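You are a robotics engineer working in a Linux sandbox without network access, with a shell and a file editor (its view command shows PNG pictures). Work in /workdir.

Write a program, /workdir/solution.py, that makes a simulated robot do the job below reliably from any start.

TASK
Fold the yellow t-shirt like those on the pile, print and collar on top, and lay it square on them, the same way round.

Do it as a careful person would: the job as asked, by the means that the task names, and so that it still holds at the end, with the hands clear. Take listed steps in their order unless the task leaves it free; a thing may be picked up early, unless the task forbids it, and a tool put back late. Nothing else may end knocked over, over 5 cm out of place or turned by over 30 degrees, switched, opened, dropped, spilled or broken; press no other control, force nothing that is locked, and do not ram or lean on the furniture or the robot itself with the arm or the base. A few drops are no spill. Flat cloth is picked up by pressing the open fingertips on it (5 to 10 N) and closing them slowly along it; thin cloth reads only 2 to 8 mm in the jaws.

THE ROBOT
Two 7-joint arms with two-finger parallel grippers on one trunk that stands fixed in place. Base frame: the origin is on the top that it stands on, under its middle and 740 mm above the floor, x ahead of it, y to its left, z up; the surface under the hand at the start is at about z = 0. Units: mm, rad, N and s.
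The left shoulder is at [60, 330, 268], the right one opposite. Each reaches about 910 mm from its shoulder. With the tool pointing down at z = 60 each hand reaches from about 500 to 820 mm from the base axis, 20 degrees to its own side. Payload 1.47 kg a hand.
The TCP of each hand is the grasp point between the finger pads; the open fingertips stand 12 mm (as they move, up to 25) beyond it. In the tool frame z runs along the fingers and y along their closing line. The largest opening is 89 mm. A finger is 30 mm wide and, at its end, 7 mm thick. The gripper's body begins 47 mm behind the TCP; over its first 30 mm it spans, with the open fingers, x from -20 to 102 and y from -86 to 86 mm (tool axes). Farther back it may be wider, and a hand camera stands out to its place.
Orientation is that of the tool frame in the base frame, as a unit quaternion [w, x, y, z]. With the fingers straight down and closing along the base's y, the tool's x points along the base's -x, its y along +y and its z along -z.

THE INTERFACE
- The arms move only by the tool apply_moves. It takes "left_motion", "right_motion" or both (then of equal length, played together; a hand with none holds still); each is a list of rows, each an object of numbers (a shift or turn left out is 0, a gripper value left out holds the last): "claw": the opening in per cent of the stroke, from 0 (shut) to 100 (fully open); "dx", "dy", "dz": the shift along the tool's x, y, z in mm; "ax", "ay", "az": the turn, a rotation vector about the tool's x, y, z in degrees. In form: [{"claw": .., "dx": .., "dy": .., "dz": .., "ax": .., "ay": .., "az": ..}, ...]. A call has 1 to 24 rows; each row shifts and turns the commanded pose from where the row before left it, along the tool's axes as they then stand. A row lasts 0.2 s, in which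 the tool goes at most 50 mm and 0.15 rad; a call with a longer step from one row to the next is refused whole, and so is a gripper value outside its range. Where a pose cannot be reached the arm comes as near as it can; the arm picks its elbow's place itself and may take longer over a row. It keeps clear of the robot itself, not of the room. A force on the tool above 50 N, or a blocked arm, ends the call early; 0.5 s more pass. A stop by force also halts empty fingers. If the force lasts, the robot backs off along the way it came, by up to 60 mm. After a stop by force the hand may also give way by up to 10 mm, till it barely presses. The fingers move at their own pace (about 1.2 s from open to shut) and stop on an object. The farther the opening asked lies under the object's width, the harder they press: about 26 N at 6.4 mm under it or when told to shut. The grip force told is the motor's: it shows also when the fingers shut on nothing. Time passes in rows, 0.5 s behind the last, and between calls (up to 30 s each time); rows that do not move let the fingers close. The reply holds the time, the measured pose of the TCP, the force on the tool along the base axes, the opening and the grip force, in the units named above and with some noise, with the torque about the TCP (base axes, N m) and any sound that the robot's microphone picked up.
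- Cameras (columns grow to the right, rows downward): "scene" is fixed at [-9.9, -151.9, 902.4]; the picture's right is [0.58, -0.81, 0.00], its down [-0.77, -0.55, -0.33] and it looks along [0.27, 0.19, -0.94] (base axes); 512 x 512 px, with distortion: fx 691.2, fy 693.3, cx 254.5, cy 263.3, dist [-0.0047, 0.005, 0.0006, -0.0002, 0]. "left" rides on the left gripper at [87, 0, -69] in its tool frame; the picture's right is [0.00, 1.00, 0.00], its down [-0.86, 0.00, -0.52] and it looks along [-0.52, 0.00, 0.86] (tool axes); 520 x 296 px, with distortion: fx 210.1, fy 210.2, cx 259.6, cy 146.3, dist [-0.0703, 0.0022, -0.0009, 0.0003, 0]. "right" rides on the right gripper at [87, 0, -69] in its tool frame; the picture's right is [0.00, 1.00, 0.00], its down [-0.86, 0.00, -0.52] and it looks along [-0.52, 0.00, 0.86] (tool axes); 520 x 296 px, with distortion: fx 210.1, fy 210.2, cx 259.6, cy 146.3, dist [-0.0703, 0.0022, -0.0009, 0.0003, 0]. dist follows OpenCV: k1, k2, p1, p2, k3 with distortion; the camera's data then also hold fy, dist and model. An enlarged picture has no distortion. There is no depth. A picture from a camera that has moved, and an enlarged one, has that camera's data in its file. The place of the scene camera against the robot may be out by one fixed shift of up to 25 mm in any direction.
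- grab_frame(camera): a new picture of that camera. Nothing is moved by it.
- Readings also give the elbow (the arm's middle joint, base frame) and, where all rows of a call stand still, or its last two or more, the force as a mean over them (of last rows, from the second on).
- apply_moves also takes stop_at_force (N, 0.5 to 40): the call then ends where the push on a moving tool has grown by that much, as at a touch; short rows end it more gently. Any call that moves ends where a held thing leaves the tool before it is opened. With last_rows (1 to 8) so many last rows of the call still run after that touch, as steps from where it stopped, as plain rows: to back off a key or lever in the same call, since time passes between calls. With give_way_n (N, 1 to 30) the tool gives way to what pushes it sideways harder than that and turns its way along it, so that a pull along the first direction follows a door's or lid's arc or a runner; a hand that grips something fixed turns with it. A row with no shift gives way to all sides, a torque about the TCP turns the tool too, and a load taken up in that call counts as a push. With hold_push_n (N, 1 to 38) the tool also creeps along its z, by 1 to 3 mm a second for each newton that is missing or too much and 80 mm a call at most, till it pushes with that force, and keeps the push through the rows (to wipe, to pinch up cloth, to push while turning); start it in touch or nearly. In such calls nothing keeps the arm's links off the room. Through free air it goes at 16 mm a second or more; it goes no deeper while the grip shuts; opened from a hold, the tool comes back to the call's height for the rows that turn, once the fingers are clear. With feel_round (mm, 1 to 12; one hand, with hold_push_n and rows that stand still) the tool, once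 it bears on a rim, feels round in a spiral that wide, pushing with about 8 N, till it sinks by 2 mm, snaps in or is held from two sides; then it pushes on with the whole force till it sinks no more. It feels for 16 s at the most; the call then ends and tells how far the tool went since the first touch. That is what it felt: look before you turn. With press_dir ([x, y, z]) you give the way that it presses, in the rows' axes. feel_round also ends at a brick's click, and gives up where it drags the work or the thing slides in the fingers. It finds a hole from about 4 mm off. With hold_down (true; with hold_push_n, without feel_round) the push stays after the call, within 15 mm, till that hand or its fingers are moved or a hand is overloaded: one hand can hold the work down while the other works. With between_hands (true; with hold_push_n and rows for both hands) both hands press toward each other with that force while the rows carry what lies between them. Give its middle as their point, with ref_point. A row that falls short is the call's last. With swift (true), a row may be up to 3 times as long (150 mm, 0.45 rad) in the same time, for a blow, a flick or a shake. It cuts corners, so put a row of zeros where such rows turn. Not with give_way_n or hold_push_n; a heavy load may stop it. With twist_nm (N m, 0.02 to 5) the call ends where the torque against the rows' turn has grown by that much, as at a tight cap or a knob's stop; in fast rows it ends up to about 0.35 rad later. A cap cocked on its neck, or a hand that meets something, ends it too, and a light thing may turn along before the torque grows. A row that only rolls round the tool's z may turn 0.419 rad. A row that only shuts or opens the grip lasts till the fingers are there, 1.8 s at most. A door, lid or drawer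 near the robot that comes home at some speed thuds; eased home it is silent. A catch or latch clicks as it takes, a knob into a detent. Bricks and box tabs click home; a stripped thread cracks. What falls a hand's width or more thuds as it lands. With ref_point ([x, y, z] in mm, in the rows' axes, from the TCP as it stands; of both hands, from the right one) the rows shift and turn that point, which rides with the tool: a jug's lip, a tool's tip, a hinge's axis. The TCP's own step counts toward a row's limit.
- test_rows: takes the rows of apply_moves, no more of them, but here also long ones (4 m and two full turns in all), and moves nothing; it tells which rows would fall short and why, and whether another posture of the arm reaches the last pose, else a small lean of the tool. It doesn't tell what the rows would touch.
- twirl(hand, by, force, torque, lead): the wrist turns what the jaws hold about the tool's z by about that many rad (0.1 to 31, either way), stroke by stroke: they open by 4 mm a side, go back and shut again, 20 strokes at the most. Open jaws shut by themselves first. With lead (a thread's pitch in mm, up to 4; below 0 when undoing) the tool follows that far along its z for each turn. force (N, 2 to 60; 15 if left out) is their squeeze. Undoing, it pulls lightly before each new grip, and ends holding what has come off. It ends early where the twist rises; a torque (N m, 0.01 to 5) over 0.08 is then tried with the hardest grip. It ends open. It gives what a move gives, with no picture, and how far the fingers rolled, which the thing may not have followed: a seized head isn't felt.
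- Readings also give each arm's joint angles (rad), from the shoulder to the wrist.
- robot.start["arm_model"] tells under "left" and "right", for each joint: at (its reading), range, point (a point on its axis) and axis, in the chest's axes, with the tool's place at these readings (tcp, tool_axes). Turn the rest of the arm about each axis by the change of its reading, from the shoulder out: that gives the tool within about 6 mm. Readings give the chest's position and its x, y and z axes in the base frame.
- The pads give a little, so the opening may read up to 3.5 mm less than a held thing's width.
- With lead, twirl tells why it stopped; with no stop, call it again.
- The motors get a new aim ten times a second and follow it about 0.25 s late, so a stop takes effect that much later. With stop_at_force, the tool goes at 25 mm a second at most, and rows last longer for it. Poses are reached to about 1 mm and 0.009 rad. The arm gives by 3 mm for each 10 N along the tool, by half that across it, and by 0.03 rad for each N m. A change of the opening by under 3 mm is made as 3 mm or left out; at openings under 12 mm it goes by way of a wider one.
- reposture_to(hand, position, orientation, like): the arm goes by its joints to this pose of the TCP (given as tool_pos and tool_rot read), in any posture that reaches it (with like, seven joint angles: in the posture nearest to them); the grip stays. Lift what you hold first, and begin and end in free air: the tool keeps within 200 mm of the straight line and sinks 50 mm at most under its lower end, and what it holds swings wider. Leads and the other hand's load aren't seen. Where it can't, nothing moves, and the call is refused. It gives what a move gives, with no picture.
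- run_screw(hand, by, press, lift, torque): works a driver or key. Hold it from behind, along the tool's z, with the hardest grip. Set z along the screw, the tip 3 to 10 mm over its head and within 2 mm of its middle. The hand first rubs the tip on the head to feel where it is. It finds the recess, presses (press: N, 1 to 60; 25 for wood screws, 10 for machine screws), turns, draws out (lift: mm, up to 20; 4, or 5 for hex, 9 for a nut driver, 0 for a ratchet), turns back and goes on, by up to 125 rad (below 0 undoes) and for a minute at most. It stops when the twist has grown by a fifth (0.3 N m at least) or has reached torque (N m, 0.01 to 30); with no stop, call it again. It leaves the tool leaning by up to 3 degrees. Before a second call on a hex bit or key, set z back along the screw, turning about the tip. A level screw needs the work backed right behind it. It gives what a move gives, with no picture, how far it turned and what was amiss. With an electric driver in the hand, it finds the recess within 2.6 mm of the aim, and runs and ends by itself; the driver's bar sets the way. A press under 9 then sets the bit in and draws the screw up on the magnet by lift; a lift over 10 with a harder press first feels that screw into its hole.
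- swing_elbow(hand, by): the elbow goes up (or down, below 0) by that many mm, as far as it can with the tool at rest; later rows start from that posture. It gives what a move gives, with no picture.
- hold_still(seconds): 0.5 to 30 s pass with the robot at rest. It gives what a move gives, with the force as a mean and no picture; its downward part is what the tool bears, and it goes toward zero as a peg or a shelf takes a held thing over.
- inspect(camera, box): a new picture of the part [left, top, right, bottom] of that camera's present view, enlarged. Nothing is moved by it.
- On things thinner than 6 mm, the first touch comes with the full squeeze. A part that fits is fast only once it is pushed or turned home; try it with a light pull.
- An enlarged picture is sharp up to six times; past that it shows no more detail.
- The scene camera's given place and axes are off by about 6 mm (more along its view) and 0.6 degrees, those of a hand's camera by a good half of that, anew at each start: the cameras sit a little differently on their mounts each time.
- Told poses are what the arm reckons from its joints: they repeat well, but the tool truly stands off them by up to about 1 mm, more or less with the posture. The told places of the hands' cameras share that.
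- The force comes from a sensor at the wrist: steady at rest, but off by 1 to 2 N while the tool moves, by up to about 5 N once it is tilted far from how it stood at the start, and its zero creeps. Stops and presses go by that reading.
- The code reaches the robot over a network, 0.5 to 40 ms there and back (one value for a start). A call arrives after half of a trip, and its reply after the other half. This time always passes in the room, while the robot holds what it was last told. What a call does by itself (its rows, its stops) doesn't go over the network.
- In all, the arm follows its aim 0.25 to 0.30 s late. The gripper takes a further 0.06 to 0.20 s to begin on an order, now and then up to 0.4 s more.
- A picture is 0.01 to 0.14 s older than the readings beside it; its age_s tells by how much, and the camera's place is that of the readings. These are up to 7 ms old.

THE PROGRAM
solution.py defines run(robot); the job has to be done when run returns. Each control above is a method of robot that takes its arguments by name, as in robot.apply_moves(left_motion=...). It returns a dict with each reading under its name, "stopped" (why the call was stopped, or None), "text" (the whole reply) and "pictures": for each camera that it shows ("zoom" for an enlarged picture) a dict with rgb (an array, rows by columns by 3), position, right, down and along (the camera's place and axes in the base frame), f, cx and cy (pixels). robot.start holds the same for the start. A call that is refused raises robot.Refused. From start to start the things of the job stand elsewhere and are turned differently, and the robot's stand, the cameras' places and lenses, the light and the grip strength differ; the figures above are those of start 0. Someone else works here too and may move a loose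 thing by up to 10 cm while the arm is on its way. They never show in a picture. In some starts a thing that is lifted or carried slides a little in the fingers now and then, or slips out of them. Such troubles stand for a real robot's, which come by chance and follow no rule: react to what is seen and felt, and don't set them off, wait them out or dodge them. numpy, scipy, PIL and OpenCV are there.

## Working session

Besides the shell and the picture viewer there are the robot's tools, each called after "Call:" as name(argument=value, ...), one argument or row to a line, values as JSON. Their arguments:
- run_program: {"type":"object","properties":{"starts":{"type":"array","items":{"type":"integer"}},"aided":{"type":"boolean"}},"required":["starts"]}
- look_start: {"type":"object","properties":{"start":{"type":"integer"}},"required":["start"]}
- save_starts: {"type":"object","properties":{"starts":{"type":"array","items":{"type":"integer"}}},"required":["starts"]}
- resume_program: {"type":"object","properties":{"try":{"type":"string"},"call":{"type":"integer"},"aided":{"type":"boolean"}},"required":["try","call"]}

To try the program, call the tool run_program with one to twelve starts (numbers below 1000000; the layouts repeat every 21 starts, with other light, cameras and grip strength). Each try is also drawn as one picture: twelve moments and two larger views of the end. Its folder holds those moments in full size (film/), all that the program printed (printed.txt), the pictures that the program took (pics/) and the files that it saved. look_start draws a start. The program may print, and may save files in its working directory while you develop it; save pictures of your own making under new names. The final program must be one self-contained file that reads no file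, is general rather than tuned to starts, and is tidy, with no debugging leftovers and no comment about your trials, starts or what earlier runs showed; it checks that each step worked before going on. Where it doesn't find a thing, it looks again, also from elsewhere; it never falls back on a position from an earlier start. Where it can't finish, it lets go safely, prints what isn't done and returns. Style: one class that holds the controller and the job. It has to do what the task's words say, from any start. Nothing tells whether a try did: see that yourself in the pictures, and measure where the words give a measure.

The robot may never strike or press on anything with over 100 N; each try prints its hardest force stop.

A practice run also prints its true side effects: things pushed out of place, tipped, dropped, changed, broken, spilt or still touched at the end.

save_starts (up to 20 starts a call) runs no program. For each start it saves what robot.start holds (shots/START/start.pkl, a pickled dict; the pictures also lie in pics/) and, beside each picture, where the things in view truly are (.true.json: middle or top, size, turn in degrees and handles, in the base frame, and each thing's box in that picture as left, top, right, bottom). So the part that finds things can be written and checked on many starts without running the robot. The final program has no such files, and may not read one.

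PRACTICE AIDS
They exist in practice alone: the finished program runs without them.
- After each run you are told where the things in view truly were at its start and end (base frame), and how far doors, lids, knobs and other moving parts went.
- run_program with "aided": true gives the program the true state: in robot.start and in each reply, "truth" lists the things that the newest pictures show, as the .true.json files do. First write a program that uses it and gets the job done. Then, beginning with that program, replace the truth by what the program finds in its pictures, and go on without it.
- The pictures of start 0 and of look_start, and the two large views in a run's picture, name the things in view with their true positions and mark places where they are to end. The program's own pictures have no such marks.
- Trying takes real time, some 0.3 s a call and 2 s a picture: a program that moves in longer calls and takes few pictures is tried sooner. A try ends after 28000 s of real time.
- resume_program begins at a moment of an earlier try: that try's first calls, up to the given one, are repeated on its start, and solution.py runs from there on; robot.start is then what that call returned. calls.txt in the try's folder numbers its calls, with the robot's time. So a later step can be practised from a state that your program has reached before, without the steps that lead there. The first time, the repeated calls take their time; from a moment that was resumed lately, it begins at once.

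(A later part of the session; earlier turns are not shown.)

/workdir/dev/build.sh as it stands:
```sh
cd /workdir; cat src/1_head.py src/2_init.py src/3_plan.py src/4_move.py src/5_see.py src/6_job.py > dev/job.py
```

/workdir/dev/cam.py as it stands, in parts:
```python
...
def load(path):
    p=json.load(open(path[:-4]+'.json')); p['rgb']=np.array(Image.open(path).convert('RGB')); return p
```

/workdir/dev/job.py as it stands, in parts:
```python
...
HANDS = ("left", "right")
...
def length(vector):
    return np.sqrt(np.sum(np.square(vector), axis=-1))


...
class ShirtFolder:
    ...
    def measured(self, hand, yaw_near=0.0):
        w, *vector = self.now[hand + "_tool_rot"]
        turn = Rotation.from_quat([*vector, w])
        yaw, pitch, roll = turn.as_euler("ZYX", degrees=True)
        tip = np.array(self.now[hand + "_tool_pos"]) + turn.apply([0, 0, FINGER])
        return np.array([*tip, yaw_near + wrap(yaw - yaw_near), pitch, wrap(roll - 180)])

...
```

```bash
cd /workdir; cat dev/grid.py dev/multi.py dev/last.sh dev/cam.py; ls runs | tail -8; ls runs/024*/ ; ls runs/024*/pics | tail -5; cat shots/4/pics/000_scene.true.json | head -60
```

```text
import sys; sys.path.insert(0,'/workdir/dev')
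import numpy as np, cv2, glob
from cam import *
from PIL import Image
def grid(p,x0,x1,y0,y1,res=1,z=3):
    im,ok=ortho(p,x0,x1,y0,y1,res,z); im=im.copy()
    for x in range(int(np.ceil(x0/50))*50,x1,50):
        r=int((x1-x)/res); im[r:r+1,::4]=255
        if x%100==0: cv2.putText(im,str(x),(2,r-2),0,.4,(255,255,255),1)
    for y in range(int(np.ceil(y0/50))*50,y1,50):
        c=int((y1-y)/res); im[::4,c:c+1]=255
        if y%100==0: cv2.putText(im,str(y),(c+2,10),0,.4,(255,255,255),1)
    return im
if __name__=='__main__':
    run=sorted(glob.glob('/workdir/runs/*'))[-1] if sys.argv[1]=='last' else glob.glob('/workdir/runs/%s_*'%sys.argv[1])[0]
    box=[int(v) for v in sys.argv[3:7]]; z=float(sys.argv[7]) if len(sys.argv)>7 else 3
    fs=sorted(glob.glob(run+'/pics/'+sys.argv[2]+'.png'))
    ims=[grid(load(f),*box,1,z) for f in fs]
    cols=max(1,1600//ims[0].shape[1])
    while len(ims)>cols and len(ims)%cols: ims.append(ims[0]*0)
    Image.fromarray(np.vstack([np.hstack(ims[i:i+cols]) for i in range(0,len(ims),cols)])).save('/workdir/tmp/a.png')
import sys; sys.path.insert(0,'/workdir/dev')
from grid import *
box=[int(v) for v in sys.argv[1].split(',')]
ims=[]
for f in sys.argv[2:]:
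    for g in sorted(glob.glob('/workdir/runs/'+f+'.png')):
        im=grid(load(g),*box,1,3); cv2.putText(im,g.split('/')[-3][:3]+'/'+g.split('/')[-1][:3],(30,30),0,.6,(255,255,255),1); ims.append(im)
cols=max(1,1700//ims[0].shape[1])
while len(ims)>cols and len(ims)%cols: ims.append(ims[0]*0)
Image.fromarray(np.vstack([np.hstack(ims[i:i+cols]) for i in range(0,len(ims),cols)])).save('/workdir/tmp/a.png')
cd /workdir; date; python3 dev/sheet.py last "${1:-pics/*}" ${2:-3} ${3:-520}; d=$(ls -d runs/* | tail -1); echo $d; cut -c1-220 $d/log.txt | tail -${4:-14}
import numpy as np, cv2, json
from PIL import Image
def project(p,P):
    d=np.asarray(P,float)-np.asarray(p['position'])
    z=d@np.asarray(p['along']); zz=np.where(z>1,z,np.nan)
    x=d@np.asarray(p['right'])/zz; y=d@np.asarray(p['down'])/zz
    if 'dist' in p:
        k1,k2,p1,p2,k3=p['dist']; r=x*x+y*y; g=1+k1*r+k2*r*r+k3*r**3
        g=np.where(r<4,g,np.nan)
        x,y=x*g+2*p1*x*y+p2*(r+2*x*x), y*g+p1*(r+2*y*y)+2*p2*x*y
    return np.stack([p['cx']+p['f']*x,p['cy']+p.get('fy',p['f'])*y],-1)
def ortho(p,x0=-200,x1=900,y0=-1000,y1=1000,res=2,z=0):
    xs=np.arange(x1,x0,-res); ys=np.arange(y1,y0,-res)
    X,Y=np.meshgrid(xs,ys,indexing='ij')
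    uv=np.nan_to_num(project(p,np.stack([X,Y,X*0+z],-1)),nan=-9).astype(np.float32)
    im=cv2.remap(p['rgb'],uv[...,0],uv[...,1],cv2.INTER_LINEAR)
    h,w=p['rgb'].shape[:2]
    return im,(uv[...,0]>0)&(uv[...,0]<w-1)&(uv[...,1]>0)&(uv[...,1]<h-1)
def load(path):
    p=json.load(open(path[:-4]+'.json')); p['rgb']=np.array(Image.open(path).convert('RGB')); return p
017_start4
018_start4
019_start4
020_start4
021_start4
022_start4
023_start4
024_start4
calls.txt
film
film.png
log.txt
moves.pkl
pics
printed.txt
solution.py
170_zoom.json
170_zoom.png
171_scene.json
171_scene.png
{"time_s": 0.0, "things": [{"name": "yellow t-shirt", "centre": [306.0, -7.0, 26.0], "corners": [[193.0, 66.0, 7.0], [291.0, -121.0, 8.0], [422.0, -24.0, 5.0], [362.0, 78.0, 23.0]], "top_z": 73.0, "own_corners": [[288.0, -4.0, 1.0], [331.0, -55.0, 1.0], [358.0, -87.0, 5.0], [229.0, 54.0, 1.0]], "lies_open": 0.24, "neck": [326.0, -121.0, 1.0], "box": [290, 224, 457, 410]}, {"name": "folded yellow t-shirt", "centre": [351.0, 310.0, 52.0], "size": [189.0, 229.0, 21.0], "yaw": 89.0, "tilt": 0, "foot_top_z": [42.0, 62.0], "box": [344, 19, 508, 145]}, {"name": "folded yellow t-shirt", "centre": [344.0, 305.0, 31.0], "size": [189.0, 229.0, 21.0], "yaw": 90.0, "tilt": 0, "foot_top_z": [18.0, 43.0], "box": [342, 51, 498, 155]}, {"name": "folded yellow t-shirt", "centre": [351.0, 314.0, 10.0], "size": [189.0, 229.0, 21.0], "yaw": 88.0, "tilt": 0, "foot_top_z": [-2.0, 22.0], "box": [351, 135, 493, 161]}]}
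```

```bash
cd /workdir; (timeout 560 python3 dev/offline.py 1 8 10 20 5 2 6 13 > tmp/off1.txt 2>&1 &) ; timeout 560 python3 dev/offline.py 14 15 16 17 3 7 11 12 18 > tmp/off2.txt 2>&1; sleep 5; cat tmp/off1.txt tmp/off2.txt
```

```text
MISHAP there is no place for the pile within reach of both hands
MISHAP the arms cannot reach
MISHAP the arms cannot reach
== 1 bring [204. -80.]:13/0.02,188/2.70,128/1.53,17/0.02,278/13.10,128/1.53,16/0.02,234/7.29,127/1.53,23/0.04,587/44.03,129/1.53,22/0.02,179/1.82,129/1.53 work [360.   281.89] trail:2/0.00 trail:0/0.00 trail:0/0.00 spread:0/0.00 spread2:6/0.13 spread2:0/0.00 lay:404/19.53
   left strain 0.11 at [217 441  53 -37   0 -12] q [ 0.67 -0.54  0.    2.98 -0.06  0.91  1.37] short 0 rear -85 front 324
   right strain 19.53 at [502 474  16  30 -48  24] q [ 1.07  1.61  0.    0.4  -0.02  0.22  0.37] short 23 rear -18 front 529
   gap 46 [41, 8, 7] [217 247 250 -44  20  -8] [502 247 250  45 -20   8]
   lay:7/0.02 flip:421/19.53,690/29.04
   left strain 0.11 at [217 441  53 -37   0 -12] q [ 0.67 -0.54  0.    2.98 -0.06  0.91  1.37] short 0 rear -85 front 324
   right strain 19.53 at [502 474  16  30 -48  24] q [ 1.07  1.61  0.    0.4  -0.02  0.22  0.37] short 23 rear -18 front 529
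   gap 18 [4, 0, 7] [500 474  47 -45   0   0] [217 474  47  77 -30  10]
   fold:2/0.00 fold:2/0.00 stack [204. -80.]:15/0.53,15/0.53
   left strain 0.00 at [ 180    5  227 -104    0  -12] q [-1.1  -0.31 -0.    2.28 -0.16  1.32  0.77] short 0 rear -22 front 285
   right strain 0.53 at [ 104 -134  245  -83   12  -26] q [ 0.74 -0.87  0.    2.65  0.42  1.64  2.11] short 1 rear -143 front 281
   gap 26 [21, 15, 11] [335 135 432 -74   0   0] [419  46 432 -29  12   3]
   13s
== 8 bring [ 353. -325.]:6/0.01,1/0.03,0/0.01,1/0.03 work [360.   55.1] trail:2/0.01 trail:0/0.00 trail:0/0.00 spread:2/0.00 spread2:5/0.18 spread2:2/0.00 lay:12/0.28 lay:11/0.28 flip:5/0.02 fold:3/0.02 fold:5/0.09 stack [ 353. -325.]:7/0.05,7/0.05 7s
== 10 bring [356. 316.]:11/0.02,0/0.00,2/0.07,0/0.00 work [360.  -47.5] trail:2/0.00 trail:0/0.00 trail:0/0.00 spread:2/0.01 spread2:2/0.00 spread2:3/0.06 lay:11/0.26 lay:11/0.26 flip:5/0.01 fold:5/0.11 fold:3/0.02 stack [356. 316.]:14/0.05,14/0.05 8s
== 20 bring [320. 301.]:15/0.06,0/0.00,94/3.37,206/0.70,17/0.14,0/0.00,119/4.95,166/0.68,13/0.00,0/0.00,100/4.66,323/1.74,14/0.05,0/0.00,98/4.66,196/0.59,0/0.00 work [360.   -62.91] trail:2/0.03 trail:0/0.00 trail:0/0.00 spread:1/0.02 spread2:2/0.02 spread2:3/0.02 lay:12/0.31 lay:12/0.31 flip:5/0.03 fold:6/0.14 fold:3/0.02 stack [320. 301.]:17/0.09,17/0.09 11s
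== 5 bring [377. 314.]:16/0.12,31/0.75,11/0.08,3/0.16,31/0.75,11/0.08 work [360.   -67.31] trail:0/0.00 trail:0/0.00 trail:0/0.00 spread:1/0.01 spread2:1/0.00 spread2:3/0.02 lay:12/0.32 lay:12/0.32 flip:5/0.04 fold:7/0.17 fold:3/0.02 stack [377. 314.]:16/0.11,16/0.11 7s
== 2 work [360.  -47.5] trail:2/0.00 trail:0/0.00 trail:0/0.00 spread:1/0.02 spread2:2/0.01 spread2:2/0.01 lay:11/0.31 lay:11/0.31 flip:5/0.01 fold:5/0.11 fold:3/0.02 stack [221. 534.]:34/0.20,34/0.20 7s
MISHAP there is no place for the pile within reach of both hands
== 6 work [360.  -47.5] trail:2/0.03 trail:0/0.00 trail:0/0.00 spread:1/0.02 spread2:2/0.01 spread2:2/0.01 lay:11/0.31 lay:11/0.31 flip:5/0.01 fold:5/0.11 fold:3/0.02 stack [218. 549.]:61/0.91,18/0.85,19/0.85,18/0.85,19/0.85,20/0.85,21/0.85,19/0.85,18/0.85
   left strain 0.01 at [369 444  98  61  12 -36] q [ 0.75 -0.29  0.    2.77 -0.92  0.88  0.3 ] short 1 rear -33 front 394
   right strain 0.01 at [391 121 490  45 -12  12] q [0.84 0.3  0.   0.88 0.2  1.74 0.07] short 0 rear -18 front 476
   gap 2 [19, 13, 12] [332 141 410  66   0   0] [415  68 410  27   2  12]
   15s
== 14 work [345.   -43.83] trail:1/0.01 trail:0/0.00 trail:0/0.00 spread:1/0.00 spread2:1/0.00 spread2:2/0.00 lay:13/0.39 lay:12/0.39 flip:5/0.00 fold:6/0.12 fold:4/0.01 stack [296. 491.]:20/0.04,20/0.04 8s
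== 15 work [277.     6.03] trail:1/0.00 trail:0/0.00 trail:0/0.01 spread:0/0.01 spread2:1/0.01 spread2:1/0.00 lay:21/0.38 lay:19/0.18 flip:5/0.01 fold:10/0.07 fold:4/0.03 stack [290. 512.]:30/0.09,30/0.09 6s
== 16 work [360.  -47.5] trail:1/0.00 trail:0/0.00 trail:0/0.00 spread:1/0.02 spread2:2/0.01 spread2:2/0.01 lay:11/0.31 lay:11/0.31 flip:5/0.01 fold:5/0.11 fold:3/0.02 stack [268. 455.]:21/0.04,21/0.04 6s
== 17 work [360.  -47.5] trail:1/0.00 trail:0/0.00 trail:0/0.00 spread:1/0.02 spread2:2/0.01 spread2:2/0.01 lay:11/0.31 lay:11/0.31 flip:5/0.01 fold:5/0.11 fold:3/0.02 stack [277. 402.]:16/0.04,16/0.04 8s
== 3 work [360.  -47.5] trail:0/0.00 trail:0/0.00 trail:0/0.00 spread:1/0.02 spread2:2/0.01 spread2:2/0.01 lay:11/0.31 lay:11/0.31 flip:5/0.01 fold:5/0.11 fold:3/0.02 stack [318. 348.]:15/0.03,15/0.03 7s
== 7 work [360.  -47.5] trail:0/0.00 trail:0/0.00 trail:0/0.00 spread:1/0.02 spread2:2/0.01 spread2:2/0.01 lay:11/0.31 lay:11/0.31 flip:5/0.01 fold:5/0.11 fold:3/0.02 stack [326. 321.]:12/0.02,12/0.02 8s
== 11 work [360.  -47.5] trail:0/0.00 trail:0/0.00 trail:0/0.00 spread:1/0.00 spread2:1/0.00 spread2:2/0.02 lay:11/0.31 lay:11/0.31 flip:5/0.01 fold:5/0.11 fold:3/0.02 stack [364. 349.]:14/0.02,14/0.02 6s
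== 12 work [360.   47.5] trail:0/0.00 trail:0/0.00 trail:0/0.00 spread:2/0.01 spread2:3/0.04 spread2:2/0.00 lay:11/0.25 lay:11/0.25 flip:5/0.01 fold:3/0.02 fold:5/0.10 stack [ 287. -416.]:12/0.05,12/0.05 7s
== 18 work [360.  -47.5] trail:0/0.00 trail:0/0.00 trail:0/0.00 spread:1/0.02 spread2:2/0.01 spread2:2/0.01 lay:11/0.31 lay:11/0.31 flip:5/0.01 fold:5/0.11 fold:3/0.02 stack [328. 388.]:13/0.05,13/0.05 9s
```

```bash
cd /workdir; cat tmp/off1.txt | tail -8; cat dev/base.py | head -50; cat runs/024*/calls.txt | tail -3; cat runs/024*/printed.txt | head
```

```text
== 5 bring [377. 314.]:16/0.12,31/0.75,11/0.08,3/0.16,31/0.75,11/0.08 work [360.   -67.31] trail:0/0.00 trail:0/0.00 trail:0/0.00 spread:1/0.01 spread2:1/0.00 spread2:3/0.02 lay:12/0.32 lay:12/0.32 flip:5/0.04 fold:7/0.17 fold:3/0.02 stack [377. 314.]:16/0.11,16/0.11 7s
== 2 work [360.  -47.5] trail:2/0.00 trail:0/0.00 trail:0/0.00 spread:1/0.02 spread2:2/0.01 spread2:2/0.01 lay:11/0.31 lay:11/0.31 flip:5/0.01 fold:5/0.11 fold:3/0.02 stack [221. 534.]:34/0.20,34/0.20 7s
MISHAP there is no place for the pile within reach of both hands
== 6 work [360.  -47.5] trail:2/0.03 trail:0/0.00 trail:0/0.00 spread:1/0.02 spread2:2/0.01 spread2:2/0.01 lay:11/0.31 lay:11/0.31 flip:5/0.01 fold:5/0.11 fold:3/0.02 stack [218. 549.]:61/0.91,18/0.85,19/0.85,18/0.85,19/0.85,20/0.85,21/0.85,19/0.85,18/0.85
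   left strain 0.01 at [369 444  98  61  12 -36] q [ 0.75 -0.29  0.    2.77 -0.92  0.88  0.3 ] short 1 rear -33 front 394
   right strain 0.01 at [391 121 490  45 -12  12] q [0.84 0.3  0.   0.88 0.2  1.74 0.07] short 0 rear -18 front 476
   gap 2 [19, 13, 12] [332 141 410  66   0   0] [415  68 410  27   2  12]
   15s
import numpy as np, cv2, time, os
from scipy.spatial.transform import Rotation as Rot
from scipy import ndimage as ndi
from cam import project
HANDS=('left','right')
SHOULDER={'left':np.array([60.,330,268]),'right':np.array([60.,-330,268])}
OTHER={'left':'right','right':'left'}
FLIP=Rot.from_matrix(np.diag([1.,-1,-1]))
A=lambda *a: np.array(a,float)
def wrap(a,span=360): return (a+span/2)%span-span/2
def unit(deg): return np.array([np.cos(np.radians(deg)),np.sin(np.radians(deg))])
def heading(v): return np.degrees(np.arctan2(v[1],v[0]))
def norm(v): return float(np.linalg.norm(v))
def turn_of(pose):
    "pose = x,y,z,yaw,leanx,leany"
    return Rot.from_rotvec([pose[5],-pose[4],0],degrees=True)*Rot.from_euler('z',pose[3],degrees=True)*FLIP
def P(xy,z,yaw=0,lean=(0,0)): return A(xy[0],xy[1],z,yaw,lean[0],lean[1])
X0,X1,Y0,Y1=-200,800,-1000,1100
class Base:
    def __init__(s,robot):
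        s.robot=robot; s.t0=time.time(); s.truth=robot.start.get('truth'); s.n=0
        s.now=robot.start
        if 'left_tool_pos' not in s.now: s.now=robot.hold_still(seconds=.5)
        s.aim={h:s.measured(h) for h in HANDS}
        import pickle
        s.model=robot.start.get('arm_model') or pickle.load(open('/workdir/shots/4/start.pkl','rb'))['arm_model']
    def radial(s,h,p): return heading(np.asarray(p[:2])-SHOULDER[h][:2])
    def measured(s,h):
        p=np.array(s.now[h+'_tool_pos']); q=s.now[h+'_tool_rot']; R=Rot.from_quat([*q[1:],q[0]])
        z=R.apply([0,0,1]); lean=z[:2]/max(norm(z[:2]),1e-9)*np.degrees(np.arccos(np.clip(-z[2],-1,1)))
        yaw=heading((Rot.from_rotvec([lean[1],-lean[0],0],degrees=True).inv()*R).apply([1,0,0]))
        j7=np.degrees(s.now[h+'_joint angles'][6]); near=s.radial(h,p)+(j7 if h=='left' else -j7)
        return A(*p,near+wrap(yaw-near),*lean)
    def log(s,tag=''):
        q=s.now
        with open('log.txt','a') as f: print(f"[{time.time()-s.t0:.0f}s t={q['t']}] {tag}",*[f"{h[0]}:{np.round(s.measured(h)).astype(int).tolist()} F{q[h+'_wrist_force']} o{q[h+'_opening']} e{q[h+'_elbow'][0]:.0f}" for h in HANDS],file=f)
        extra=[l for l in q['text'].split('\n') if not l.startswith(('left_','right_','chest','t:')) and 'joints allow' not in l and 'as much as was asked' not in l]
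        if extra: print('     ',extra)
    def move(s,*legs,tag='',**kw):
        """leg: dict(left=pose,right=pose,step=mm,rows=n,left_claw=,right_claw=)"""
        hands=[h for h in HANDS if any(h in l or h+'_claw' in l for l in legs)]
        rows={h:[] for h in hands}; at={h:s.aim[h].copy() for h in hands}; ends=[]
        fast=3 if kw.get('swift') else 1
        for l in legs:
            to={h:np.array(l.get(h,at[h]),float) for h in hands}
            n=l.get('rows',1)
            for h in hands:
                d=to[h]-at[h]
                ang=sum((turn_of(at[h]+d*k/4).inv()*turn_of(at[h]+d*(k+1)/4)).magnitude() for k in range(4))
                n=max(n,int(np.ceil(max(norm(d[:3])/l.get('step',48),ang/(.14*fast))-1e-6)))
127 205.0 s apply_moves
128 205.0 s inspect
129 205.1 s grab_frame
GUARD let go right -54.167722350094124 0.01003111933833356
 TRUE H1 H2 S1 S2 [[217, -51, 9], [222, -64, 10], [233, -151, 4], [253, -21, 9]] neck [217, -80, 40] open 0.24
```

```bash
cd /workdir; head -5 runs/024*/calls.txt; cat > dev/devjob.py <<'EOF'
import sys,time,pickle,glob,os,traceback
sys.path.insert(0,'/workdir/dev')
from job import *
np.set_printoptions(precision=1,suppress=True,linewidth=200)
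class Proxy:
    def __init__(s,robot,n=0): s._r=robot; s.n=n; s.Refused=robot.Refused; s.start=robot.start; s.truth=robot.start.get('truth'); s.t=0
    def __getattr__(s,name):
        f=getattr(s._r,name)
        def g(**k):
            s.n+=1; r=f(**k)
            if r.get('truth') and r.get('pictures'): s.truth=r['truth']
            s.t=r.get('t',s.t)
            return r
        return g
STATE=('far','ends','pile','home','spot','aim','holding','extra')
class Dev(ShirtFolder):
    def __init__(s,robot,resume=None):
        s.t0=time.time(); s.extra={}
        super().__init__(Proxy(robot,resume[1] if resume else 0))
        if resume:
            f=glob.glob('/workdir/runs/%s_*/state_%03d.pkl'%resume)[0]
            for k,v in pickle.load(open(f,'rb')).items(): setattr(s,k,v)
    def save(s):
        pickle.dump({k:getattr(s,k) for k in STATE if hasattr(s,k)},open('state_%03d.pkl'%s.robot.n,'wb'))
    def note(s,*w):
        with open('log.txt','a') as f: print(f'[{time.time()-s.t0:.0f}s t={s.robot.t:.0f} c{s.robot.n}]',*w,file=f)
    def command(s,name,**k):
        super().command(name,**k)
        q=s.now
        extra=[l for l in q['text'].split('\n') if not l.startswith(('left_','right_','chest','t:')) and 'joints allow' not in l and 'as much as was asked' not in l]
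        with open('moves.txt','a') as f:
            print(f'[{time.time()-s.t0:.0f}s t={s.robot.t:.0f} c{s.robot.n}]',name,{a:(len(b) if 'motion' in a else b) for a,b in k.items() if a not in('position','orientation','like')},*[f"{h[0]}:{np.round(s.measured(h)).astype(int).tolist()} F{q[h+'_wrist_force']} o{q[h+'_opening']} q3={q[h+'_joint angles'][2]:.1f} e{q[h+'_elbow'][0]:.0f}" for h in HANDS],q['stopped'] or '',extra or '',file=f)
    def shirt_truth(s):
        return next((t for t in s.robot.truth or [] if t['name']=='yellow t-shirt'),None)
    def snap(s,hand):
        p=super().snap(hand); t=s.shirt_truth()
        n=len(glob.glob('pics/*.png'))
        pickle.dump(dict(picture=p,truth=s.robot.truth,far=s.far,ends=s.ends,pile=s.pile),open('snap_%03d.pkl'%s.robot.n,'wb'))
        if t: s.note('  true',np.round(t['own_corners'])[:,:3].astype(int).tolist(),'neck',t['neck'],t['lies_open'])
        return p
    def plan(s,*a):
        p=super().plan(*a); s.note(f'  plan {p.cost:.0f}/{p.strain:.2f}'); return p
def traced(name,save=False):
    def f(s,*a,**k):
        if save: s.save()
        s.note('>',name,*[np.round(x) if isinstance(x,np.ndarray) else x for x in a if not isinstance(x,(Cloth,dict))])
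        r=getattr(ShirtFolder,name)(s,*a,**k)
        if name in('find_pile','check_pile'): s.note('  pile',s.pile,round(s.far),np.round(s.ends))
        if name=='see_shirt': s.note('  area',len(r.points)*4,'print',r.print_area)
        if name=='stretch': s.note('  span',length((s.aim['left']-s.aim['right'])[:2]).round(),s.now['stopped'])
        if name=='pinch': s.note('  grip',[s.now[h+'_opening'] for h in a[0]])
        return r
    setattr(Dev,name,f)
for n in 'find_pile check_pile see_shirt return_pile'.split(): traced(n,True)
for n in 'trail spread stretch lay_out fold_side stack shove bring_pile pinch'.split(): traced(n)
EOF
cat > solution.py <<'EOF'
import sys; sys.path.insert(0,'/workdir/dev')
from devjob import *
class J(Dev):
    def upper_corners(s,cloth,held):
        t=s.shirt_truth(); c=np.array(t['own_corners'])[:,:2]
        return [c[2],c[3]]
def run(robot):
    J(robot).run()
EOF
bash dev/build.sh; python3 -c "import solution"
```

```text
1 5.2 s apply_moves
2 5.2 s grab_frame
3 5.3 s grab_frame
4 8.7 s apply_moves
5 8.7 s grab_frame
```

Call:
run_program(
  starts=[4],
  aided=true,
)

```text
start 4: the program crashed; ended at 449 s after 208 calls; force stops 0; side effects: none; picture: runs/025_start4/film.png
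truly, at the start (base frame, mm): yellow t-shirt middle [306.0, -7.0, 26.0], its own corners (two of the hem, then the upper outer ends) [[288.0, -4.0, 1.0], [331.0, -55.0, 1.0], [358.0, -87.0, 5.0], [229.0, 54.0, 1.0]], the middle of its top edge [326.0, -121.0, 1.0], 24% lying open; folded yellow t-shirt middle [351.0, 310.0, 52.0], turned 89.0 degrees; folded yellow t-shirt middle [344.0, 305.0, 31.0], turned 90.0 degrees; folded yellow t-shirt middle [351.0, 314.0, 10.0], turned 88.0 degrees
truly, at the end (base frame, mm): yellow t-shirt middle [378.0, -32.0, 21.0], its own corners (two of the hem, then the upper outer ends) [[272.0, -99.0, 2.0], [474.0, -34.0, 48.0], [478.0, -64.0, 3.0], [240.0, 46.0, 1.0]], the middle of its top edge [378.0, -90.0, 7.0], 26% lying open; folded yellow t-shirt middle [349.0, 322.0, 52.0], turned 92.0 degrees; folded yellow t-shirt middle [341.0, 315.0, 31.0], turned 93.0 degrees; folded yellow t-shirt middle [350.0, 317.0, 10.0], turned 89.0 degrees
Traceback (most recent call last):
  File "/workdir/dev/job.py", line 879, in flatten
    self.lay_out(cloth, hem, cloth.print_area > 1500 if lie else not 100 < cloth.print_area < 1500)
    ~~~~~~~~~~~~^^^^^^^^^^^^^^^^^^^^^^^^^^^^^^^^^^^^^^^^^^^^^^^^^^^^^^^^^^^^^^^^^^^^^^^^^^^^^^^^^^^
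  File "/workdir/dev/devjob.py", line 47, in f
    r=getattr(ShirtFolder,name)(s,*a,**k)
  File "/workdir/dev/job.py", line 859, in lay_out
    self.glide(lift)
    ~~~~~~~~~~^^^^^^
  File "/workdir/dev/job.py", line 436, in glide
    self.play({hand: path[done:done + count + 1] for hand, path in paths.items()}, **options)
    ~~~~~~~~~^^^^^^^^^^^^^^^^^^^^^^^^^^^^^^^^^^^^^^^^^^^^^^^^^^^^^^^^^^^^^^^^^^^^^^^^^^^^^^^^
  File "/workdir/dev/job.py", line 405, in play
    raise Mishap(self.now["stopped"] or "a hand fell short")
job.Mishap: a hand fell short

During handling of the above exception, another exception occurred:

Traceback (most recent call last):
  File "solution.py", line 8, in run
    J(robot).run()
    ~~~~~~~~~~~~^^
  File "/workdir/dev/job.py", line 1063, in run
    cloth, lie = self.flatten()
                 ~~~~~~~~~~~~^^
  File "/workdir/dev/job.py", line 893, in flatten
    self.recover()
    ~~~~~~~~~~~~^^
  File "/workdir/dev/job.py", line 511, in recover
    self.release()
    ~~~~~~~~~~~~^^
  File "/workdir/dev/job.py", line 497, in release
    self.glide({hand: self.aim[hand] + np.array([[*away, 35, 0, 0, 0], [*away, 100, 0, 0, 0]]) for hand in hands})
    ~~~~~~~~~~^^^^^^^^^^^^^^^^^^^^^^^^^^^^^^^^^^^^^^^^^^^^^^^^^^^^^^^^^^^^^^^^^^^^^^^^^^^^^^^^^^^^^^^^^^^^^^^^^^^^
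  File "/workdir/dev/job.py", line 436, in glide
    self.play({hand: path[done:done + count + 1] for hand, path in paths.items()}, **options)
    ~~~~~~~~~^^^^^^^^^^^^^^^^^^^^^^^^^^^^^^^^^^^^^^^^^^^^^^^^^^^^^^^^^^^^^^^^^^^^^^^^^^^^^^^^
  File "/workdir/dev/job.py", line 405, in play
    raise Mishap(self.now["stopped"] or "a hand fell short")
job.Mishap: a hand fell short
```

```bash
cd /workdir; cut -c1-200 runs/025*/log.txt; cut -c1-260 runs/025*/moves.txt | tail -12; python3 dev/grid.py last '*zoom' 50 650 -450 450
```

```text
[1s t=1 c1] > find_pile
[26s t=18 c10]   true [[288, -4, 1], [331, -55, 1], [358, -87, 5], [229, 54, 1]] neck [326.0, -121.0, 1.0] 0.24
[29s t=20 c12]   true [[288, -4, 1], [331, -55, 1], [358, -87, 5], [229, 54, 1]] neck [326.0, -121.0, 1.0] 0.24
[29s t=20 c12]   pile Pile(centre=array([356., 313.]), collar=np.float64(-180.0), length=np.float64(214.0), width=np.float64(180.0), top=np.float64(52.74505605671181)) 564 [-782.  698.]
[29s t=20 c12] > see_shirt
[39s t=27 c16]   true [[288, -4, 1], [331, -55, 1], [358, -87, 5], [229, 54, 1]] neck [326.0, -121.0, 1.0] 0.24
[39s t=27 c16]   area 32352 print 0.0
[39s t=27 c16] > trail [198.  70.]
[40s t=27 c16]   plan 0/0.00
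[40s t=27 c16] > pinch 50
[77s t=38 c21]   grip [6.3]
[175s t=50 c25] > see_shirt
[183s t=55 c28]   true [[358, -118, 34], [475, 8, 2], [413, -21, 1], [405, -373, 20]] neck [357.0, -195.0, 19.0] 0.33
[183s t=55 c28]   area 46216 print 0.0
[183s t=55 c28] > trail [468.  12.]
[184s t=55 c28]   plan 0/0.00
[184s t=55 c28] > pinch 50
[242s t=67 c32]   grip [4.5]
[312s t=79 c36] > see_shirt
[318s t=84 c39]   true [[408, 33, 2], [394, 219, 12], [401, -118, 25], [432, -262, 8]] neck [293.0, -106.0, 10.0] 0.43
[318s t=84 c39]   area 54848 print 0.0
[318s t=84 c39] > spread [array([374., 208.]), array([ 440., -256.])]
[319s t=84 c39]   plan 1/0.01
[319s t=84 c39] > pinch
[344s t=95 c44]   grip [4.5, 3.9]
[368s t=98 c45] > stretch 29.013507082281222
[379s t=100 c46]   span 480.0 None
[471s t=114 c57] > see_shirt
[481s t=122 c61]   true [[341, -30, 2], [499, 178, 12], [222, 49, 3], [506, -329, 11]] neck [291.0, -199.0, 2.0] 0.64
[481s t=122 c61]   area 89196 print 3248.0
[481s t=122 c61] > spread [array([222.,  49.]), array([ 506., -329.])]
[482s t=122 c61]   plan 1/0.00
[482s t=122 c61] > pinch
[511s t=134 c66]   grip [3.6, 4.5]
[542s t=137 c67] > stretch 31.42922787144994
[556s t=139 c68]   span 469.0 stopped in row 4 (left hand): the force on the tool changed by as much as was asked; the commanded pose now lies on the row's line, as far along as the tool got
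[614s t=146 c71] > see_shirt
[623s t=154 c75]   true [[208, -213, 2], [220, 68, 5], [481, 155, 17], [490, -334, 19]] neck [424.0, -89.0, 6.0] 0.71
[623s t=154 c75]   area 101496 print 0.0
[623s t=154 c75] > lay_out [array([ 212., -216.]), array([204.,  58.])] True
[625s t=154 c75]   plan 6/0.07
[625s t=154 c75] > pinch
[689s t=171 c80]   grip [6.3, 2.1]
[808s t=188 c86] > see_shirt
[820s t=196 c90]   true [[231, -211, 13], [498, -241, 8], [556, -36, 2], [155, 49, 7]] neck [392.0, 106.0, 2.0] 0.76
[820s t=196 c90]   area 108404 print 3380.0
[821s t=196 c90] > lay_out [array([ 502., -262.]), array([ 224., -240.])] True
[822s t=196 c90]   plan 13/0.85
[823s t=196 c90]   plan 8/0.13
[823s t=196 c90] > pinch
[907s t=213 c95]   grip [3.9, 3.9]
[988s t=220 c97] a hand fell short
[1056s t=227 c100] > see_shirt
[1067s t=233 c104]   true [[471, -5, 44], [333, -40, 23], [230, 30, 1], [427, -104, 10]] neck [381.0, -72.0, 2.0] 0.23
[1067s t=233 c104]   area 30928 print 0.0
[1067s t=233 c104] > trail [208.   0.]
[1068s t=233 c104]   plan 0/0.00
[1068s t=233 c104] > pinch 50
[1096s t=240 c108]   grip [6.3]
[1166s t=250 c110] a hand fell short
[1184s t=252 c112] > see_shirt
[1188s t=257 c115]   true [[489, -143, 6], [534, -56, 4], [395, 208, 1], [383, -160, 15]] neck [369.0, 51.0, 5.0] 0.34
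[1188s t=257 c115]   area 45376 print 404.0
[1188s t=257 c115] > trail [368. 208.]
[1189s t=257 c115]   plan 1/0.01
[1189s t=257 c115] > pinch 50
[1215s t=266 c120]   grip [4.8]
[1315s t=278 c124] > see_shirt
[1325s t=283 c127]   true [[437, -31, 2], [479, -85, 2], [393, -335, 21], [351, -31, 2]] neck [312.0, -255.0, 5.0] 0.37
[1326s t=283 c127]   area 50872 print 0.0
[1326s t=283 c127] > trail [332. -16.]
[1326s t=283 c127]   plan 0/0.00
[1326s t=283 c127] > pinch 50
[1358s t=292 c131]   grip [5.1]
[1446s t=304 c135] > see_shirt
[1452s t=308 c138]   true [[384, -52, 2], [447, -248, 2], [377, -190, 4], [403, 204, 4]] neck [383.0, -11.0, 2.0] 0.41
[1452s t=308 c138]   area 56852 print 0.0
[1452s t=308 c138] > spread [array([376., 208.]), array([ 446., -236.])]
[1453s t=308 c138]   plan 1/0.02
[1453s t=308 c138] > pinch
[1488s t=320 c143]   grip [4.5, 3.3]
[1515s t=323 c144] > stretch 38.87738653523908
[1529s t=325 c145]   span 480.0 None
[1627s t=339 c156] > see_shirt
[1640s t=347 c160]   true [[344, -111, 2], [517, -340, 3], [219, -189, 9], [496, 162, 11]] neck [309.0, 51.0, 2.0] 0.64
[1641s t=347 c160]   area 90416 print 0.0
[1641s t=347 c160] > spread [array([ 219., -189.]), array([496., 162.])]
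[1641s t=347 c160]   plan 3/0.15
[1641s t=347 c160] > pinch
[1670s t=357 c165]   grip [4.8, 3.6]
[1702s t=361 c166] > stretch 37.17495190538534
[1721s t=363 c167]   span 460.0 stopped in row 4 (left hand): the force on the tool changed by as much as was asked; the commanded pose now lies on the row's line, as far along as the tool got
[1809s t=374 c174] > see_shirt
[1817s t=380 c178]   true [[217, 72, 10], [232, -230, 12], [492, -314, 25], [483, 161, 15]] neck [427.0, -69.0, 6.0] 0.71
[1817s t=380 c178]   area 97820 print 0.0
[1817s t=380 c178] > lay_out [array([ 232., -220.]), array([214.,  66.])] True
[1818s t=380 c178]   plan 4/0.03
[1818s t=380 c178] > pinch
[1855s t=394 c183]   grip [2.4, 3.6]
[1962s t=408 c187] > see_shirt
[1971s t=416 c191]   true [[499, -222, 6], [211, -230, 18], [176, -102, 1], [530, 66, 7]] neck [281.0, 103.0, 4.0] 0.74
[1972s t=416 c191]   area 106428 print 0.0
[1972s t=416 c191] > lay_out [array([ 498., -234.]), array([ 210., -268.])] True
[1973s t=416 c191]   plan 7/0.12
[1973s t=416 c191] > pinch
[2004s t=429 c196]   grip [3.9, 5.7]
[2109s t=442 c205] a hand fell short
[2022s t=431 c197] apply_moves {'left_motion': 6, 'right_motion': 6} l:[474, -178, 115, -128, 0, -1] F[-0.8, 0.0, 0.7] o3.9 q3=0.1 e214 r:[218, -208, 118, -38, 0, -13] F[0.1, 0.2, -0.8] o5.1 q3=0.2 e-73  
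[2029s t=432 c198] swing_elbow {'hand': 'right', 'by': 300.0} l:[474, -178, 115, -128, 0, 0] F[-1.0, 0.2, 0.7] o3.9 q3=0.1 e214 r:[218, -208, 118, -38, 0, -13] F[0.1, 0.0, -0.8] o5.1 q3=0.2 e-73  ['right hand out of reach, approached as far as the arm can: row
[2040s t=433 c199] apply_moves {'left_motion': 1, 'right_motion': 1} l:[476, -156, 151, -128, 0, 0] F[-0.9, -0.3, 0.7] o3.9 q3=0.1 e207 r:[221, -188, 153, -38, 0, -7] F[0.1, 0.0, -0.7] o5.1 q3=0.2 e-95  
[2047s t=434 c200] swing_elbow {'hand': 'right', 'by': 300.0} l:[476, -157, 151, -128, 0, 0] F[-0.8, -0.3, 0.6] o3.9 q3=0.1 e207 r:[221, -188, 153, -38, 0, -7] F[0.1, 0.2, -0.6] o5.1 q3=0.2 e-95  ['right hand out of reach, approached as far as the arm can: row
[2054s t=435 c201] apply_moves {'left_motion': 1, 'right_motion': 1} l:[479, -136, 188, -128, 0, 0] F[-1.1, 0.2, 0.5] o3.9 q3=0.1 e200 r:[223, -166, 191, -38, 0, -1] F[0.4, 0.0, -0.6] o5.1 q3=0.2 e-108  
[2060s t=436 c202] swing_elbow {'hand': 'right', 'by': 300.0} l:[479, -136, 187, -128, 0, 0] F[-1.2, 0.1, 0.3] o3.9 q3=0.1 e200 r:[223, -166, 190, -38, 0, -1] F[0.1, 0.0, -0.6] o5.1 q3=0.2 e-108  ['right hand out of reach, approached as far as the arm can: row
[2067s t=437 c203] apply_moves {'left_motion': 1, 'right_motion': 1} l:[481, -115, 224, -128, 0, 0] F[-1.4, 0.1, 0.4] o3.9 q3=0.1 e193 r:[226, -145, 227, -38, 0, -1] F[0.2, 0.2, -0.9] o5.1 q3=0.2 e-97  
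[2072s t=438 c204] swing_elbow {'hand': 'right', 'by': 300.0} l:[481, -115, 224, -128, 0, 0] F[-1.3, -0.1, 0.5] o3.9 q3=0.1 e193 r:[226, -145, 226, -38, 0, -1] F[0.1, 0.2, -0.9] o5.1 q3=0.2 e-97  ['right hand out of reach, approached as far as the arm can: row
[2109s t=442 c205] apply_moves {'left_motion': 19, 'right_motion': 19} l:[243, 98, 437, -134, 1, 0] F[22.1, 3.1, 0.4] o4.8 q3=0.2 e-36 r:[476, 103, 433, -28, -10, 11] F[-23.5, -2.9, -0.8] o4.8 q3=0.1 e162  
[2141s t=446 c206] apply_moves {'right_motion': 13, 'left_motion': 13} l:[237, -53, 68, -133, 1, 1] F[26.2, 3.7, -0.8] o5.1 q3=0.6 e98 r:[479, -48, 53, -28, -10, 9] F[-26.7, -3.1, 0.8] o5.1 q3=-0.0 e153  
[2161s t=448 c207] apply_moves {'left_motion': 3, 'right_motion': 3} l:[237, -52, 68, -133, 1, 1] F[-0.4, 0.3, 0.5] o35.7 q3=0.6 e98 r:[495, -51, 59, -30, -11, 11] F[-0.5, 0.0, -0.7] o35.1 q3=-0.1 e155  
[2168s t=449 c208] apply_moves {'left_motion': 3, 'right_motion': 3} l:[224, -55, 164, -135, 0, 0] F[0.4, 0.1, 1.1] o35.7 q3=0.6 e47 r:[491, -52, 159, -30, -11, 11] F[-0.8, -0.4, -0.8] o35.1 q3=-0.0 e105  
```

View /workdir/runs/025_start4/film.png

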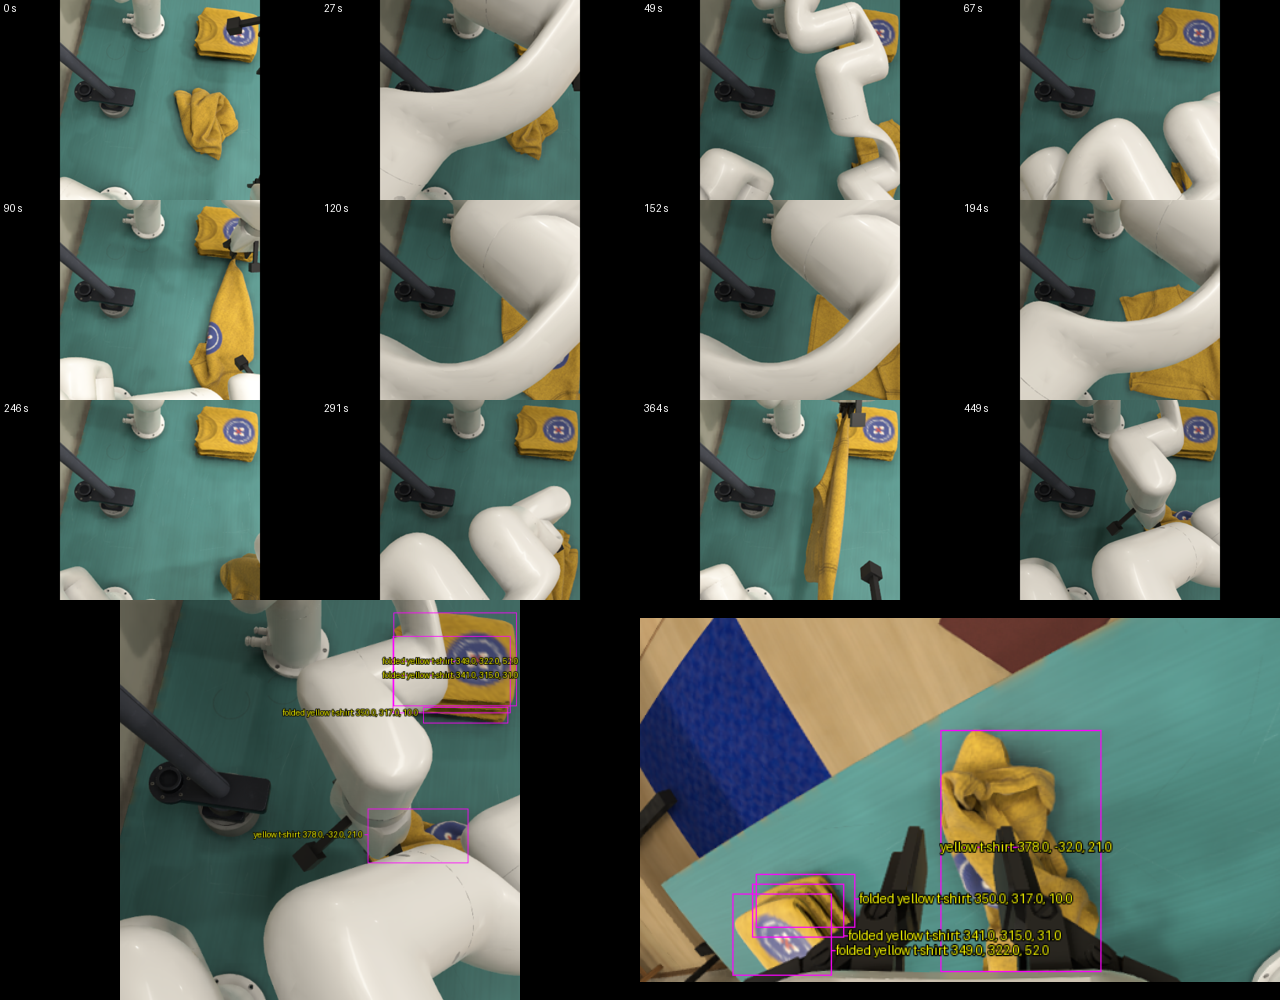

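View /workdir/tmp/a.png

```text
read_image /workdir/tmp/a.png failed: ret.returncode=1, ret.stderr=b'convert: the picture is 900x9000 pixels; each side may be at most 4096\n'
```

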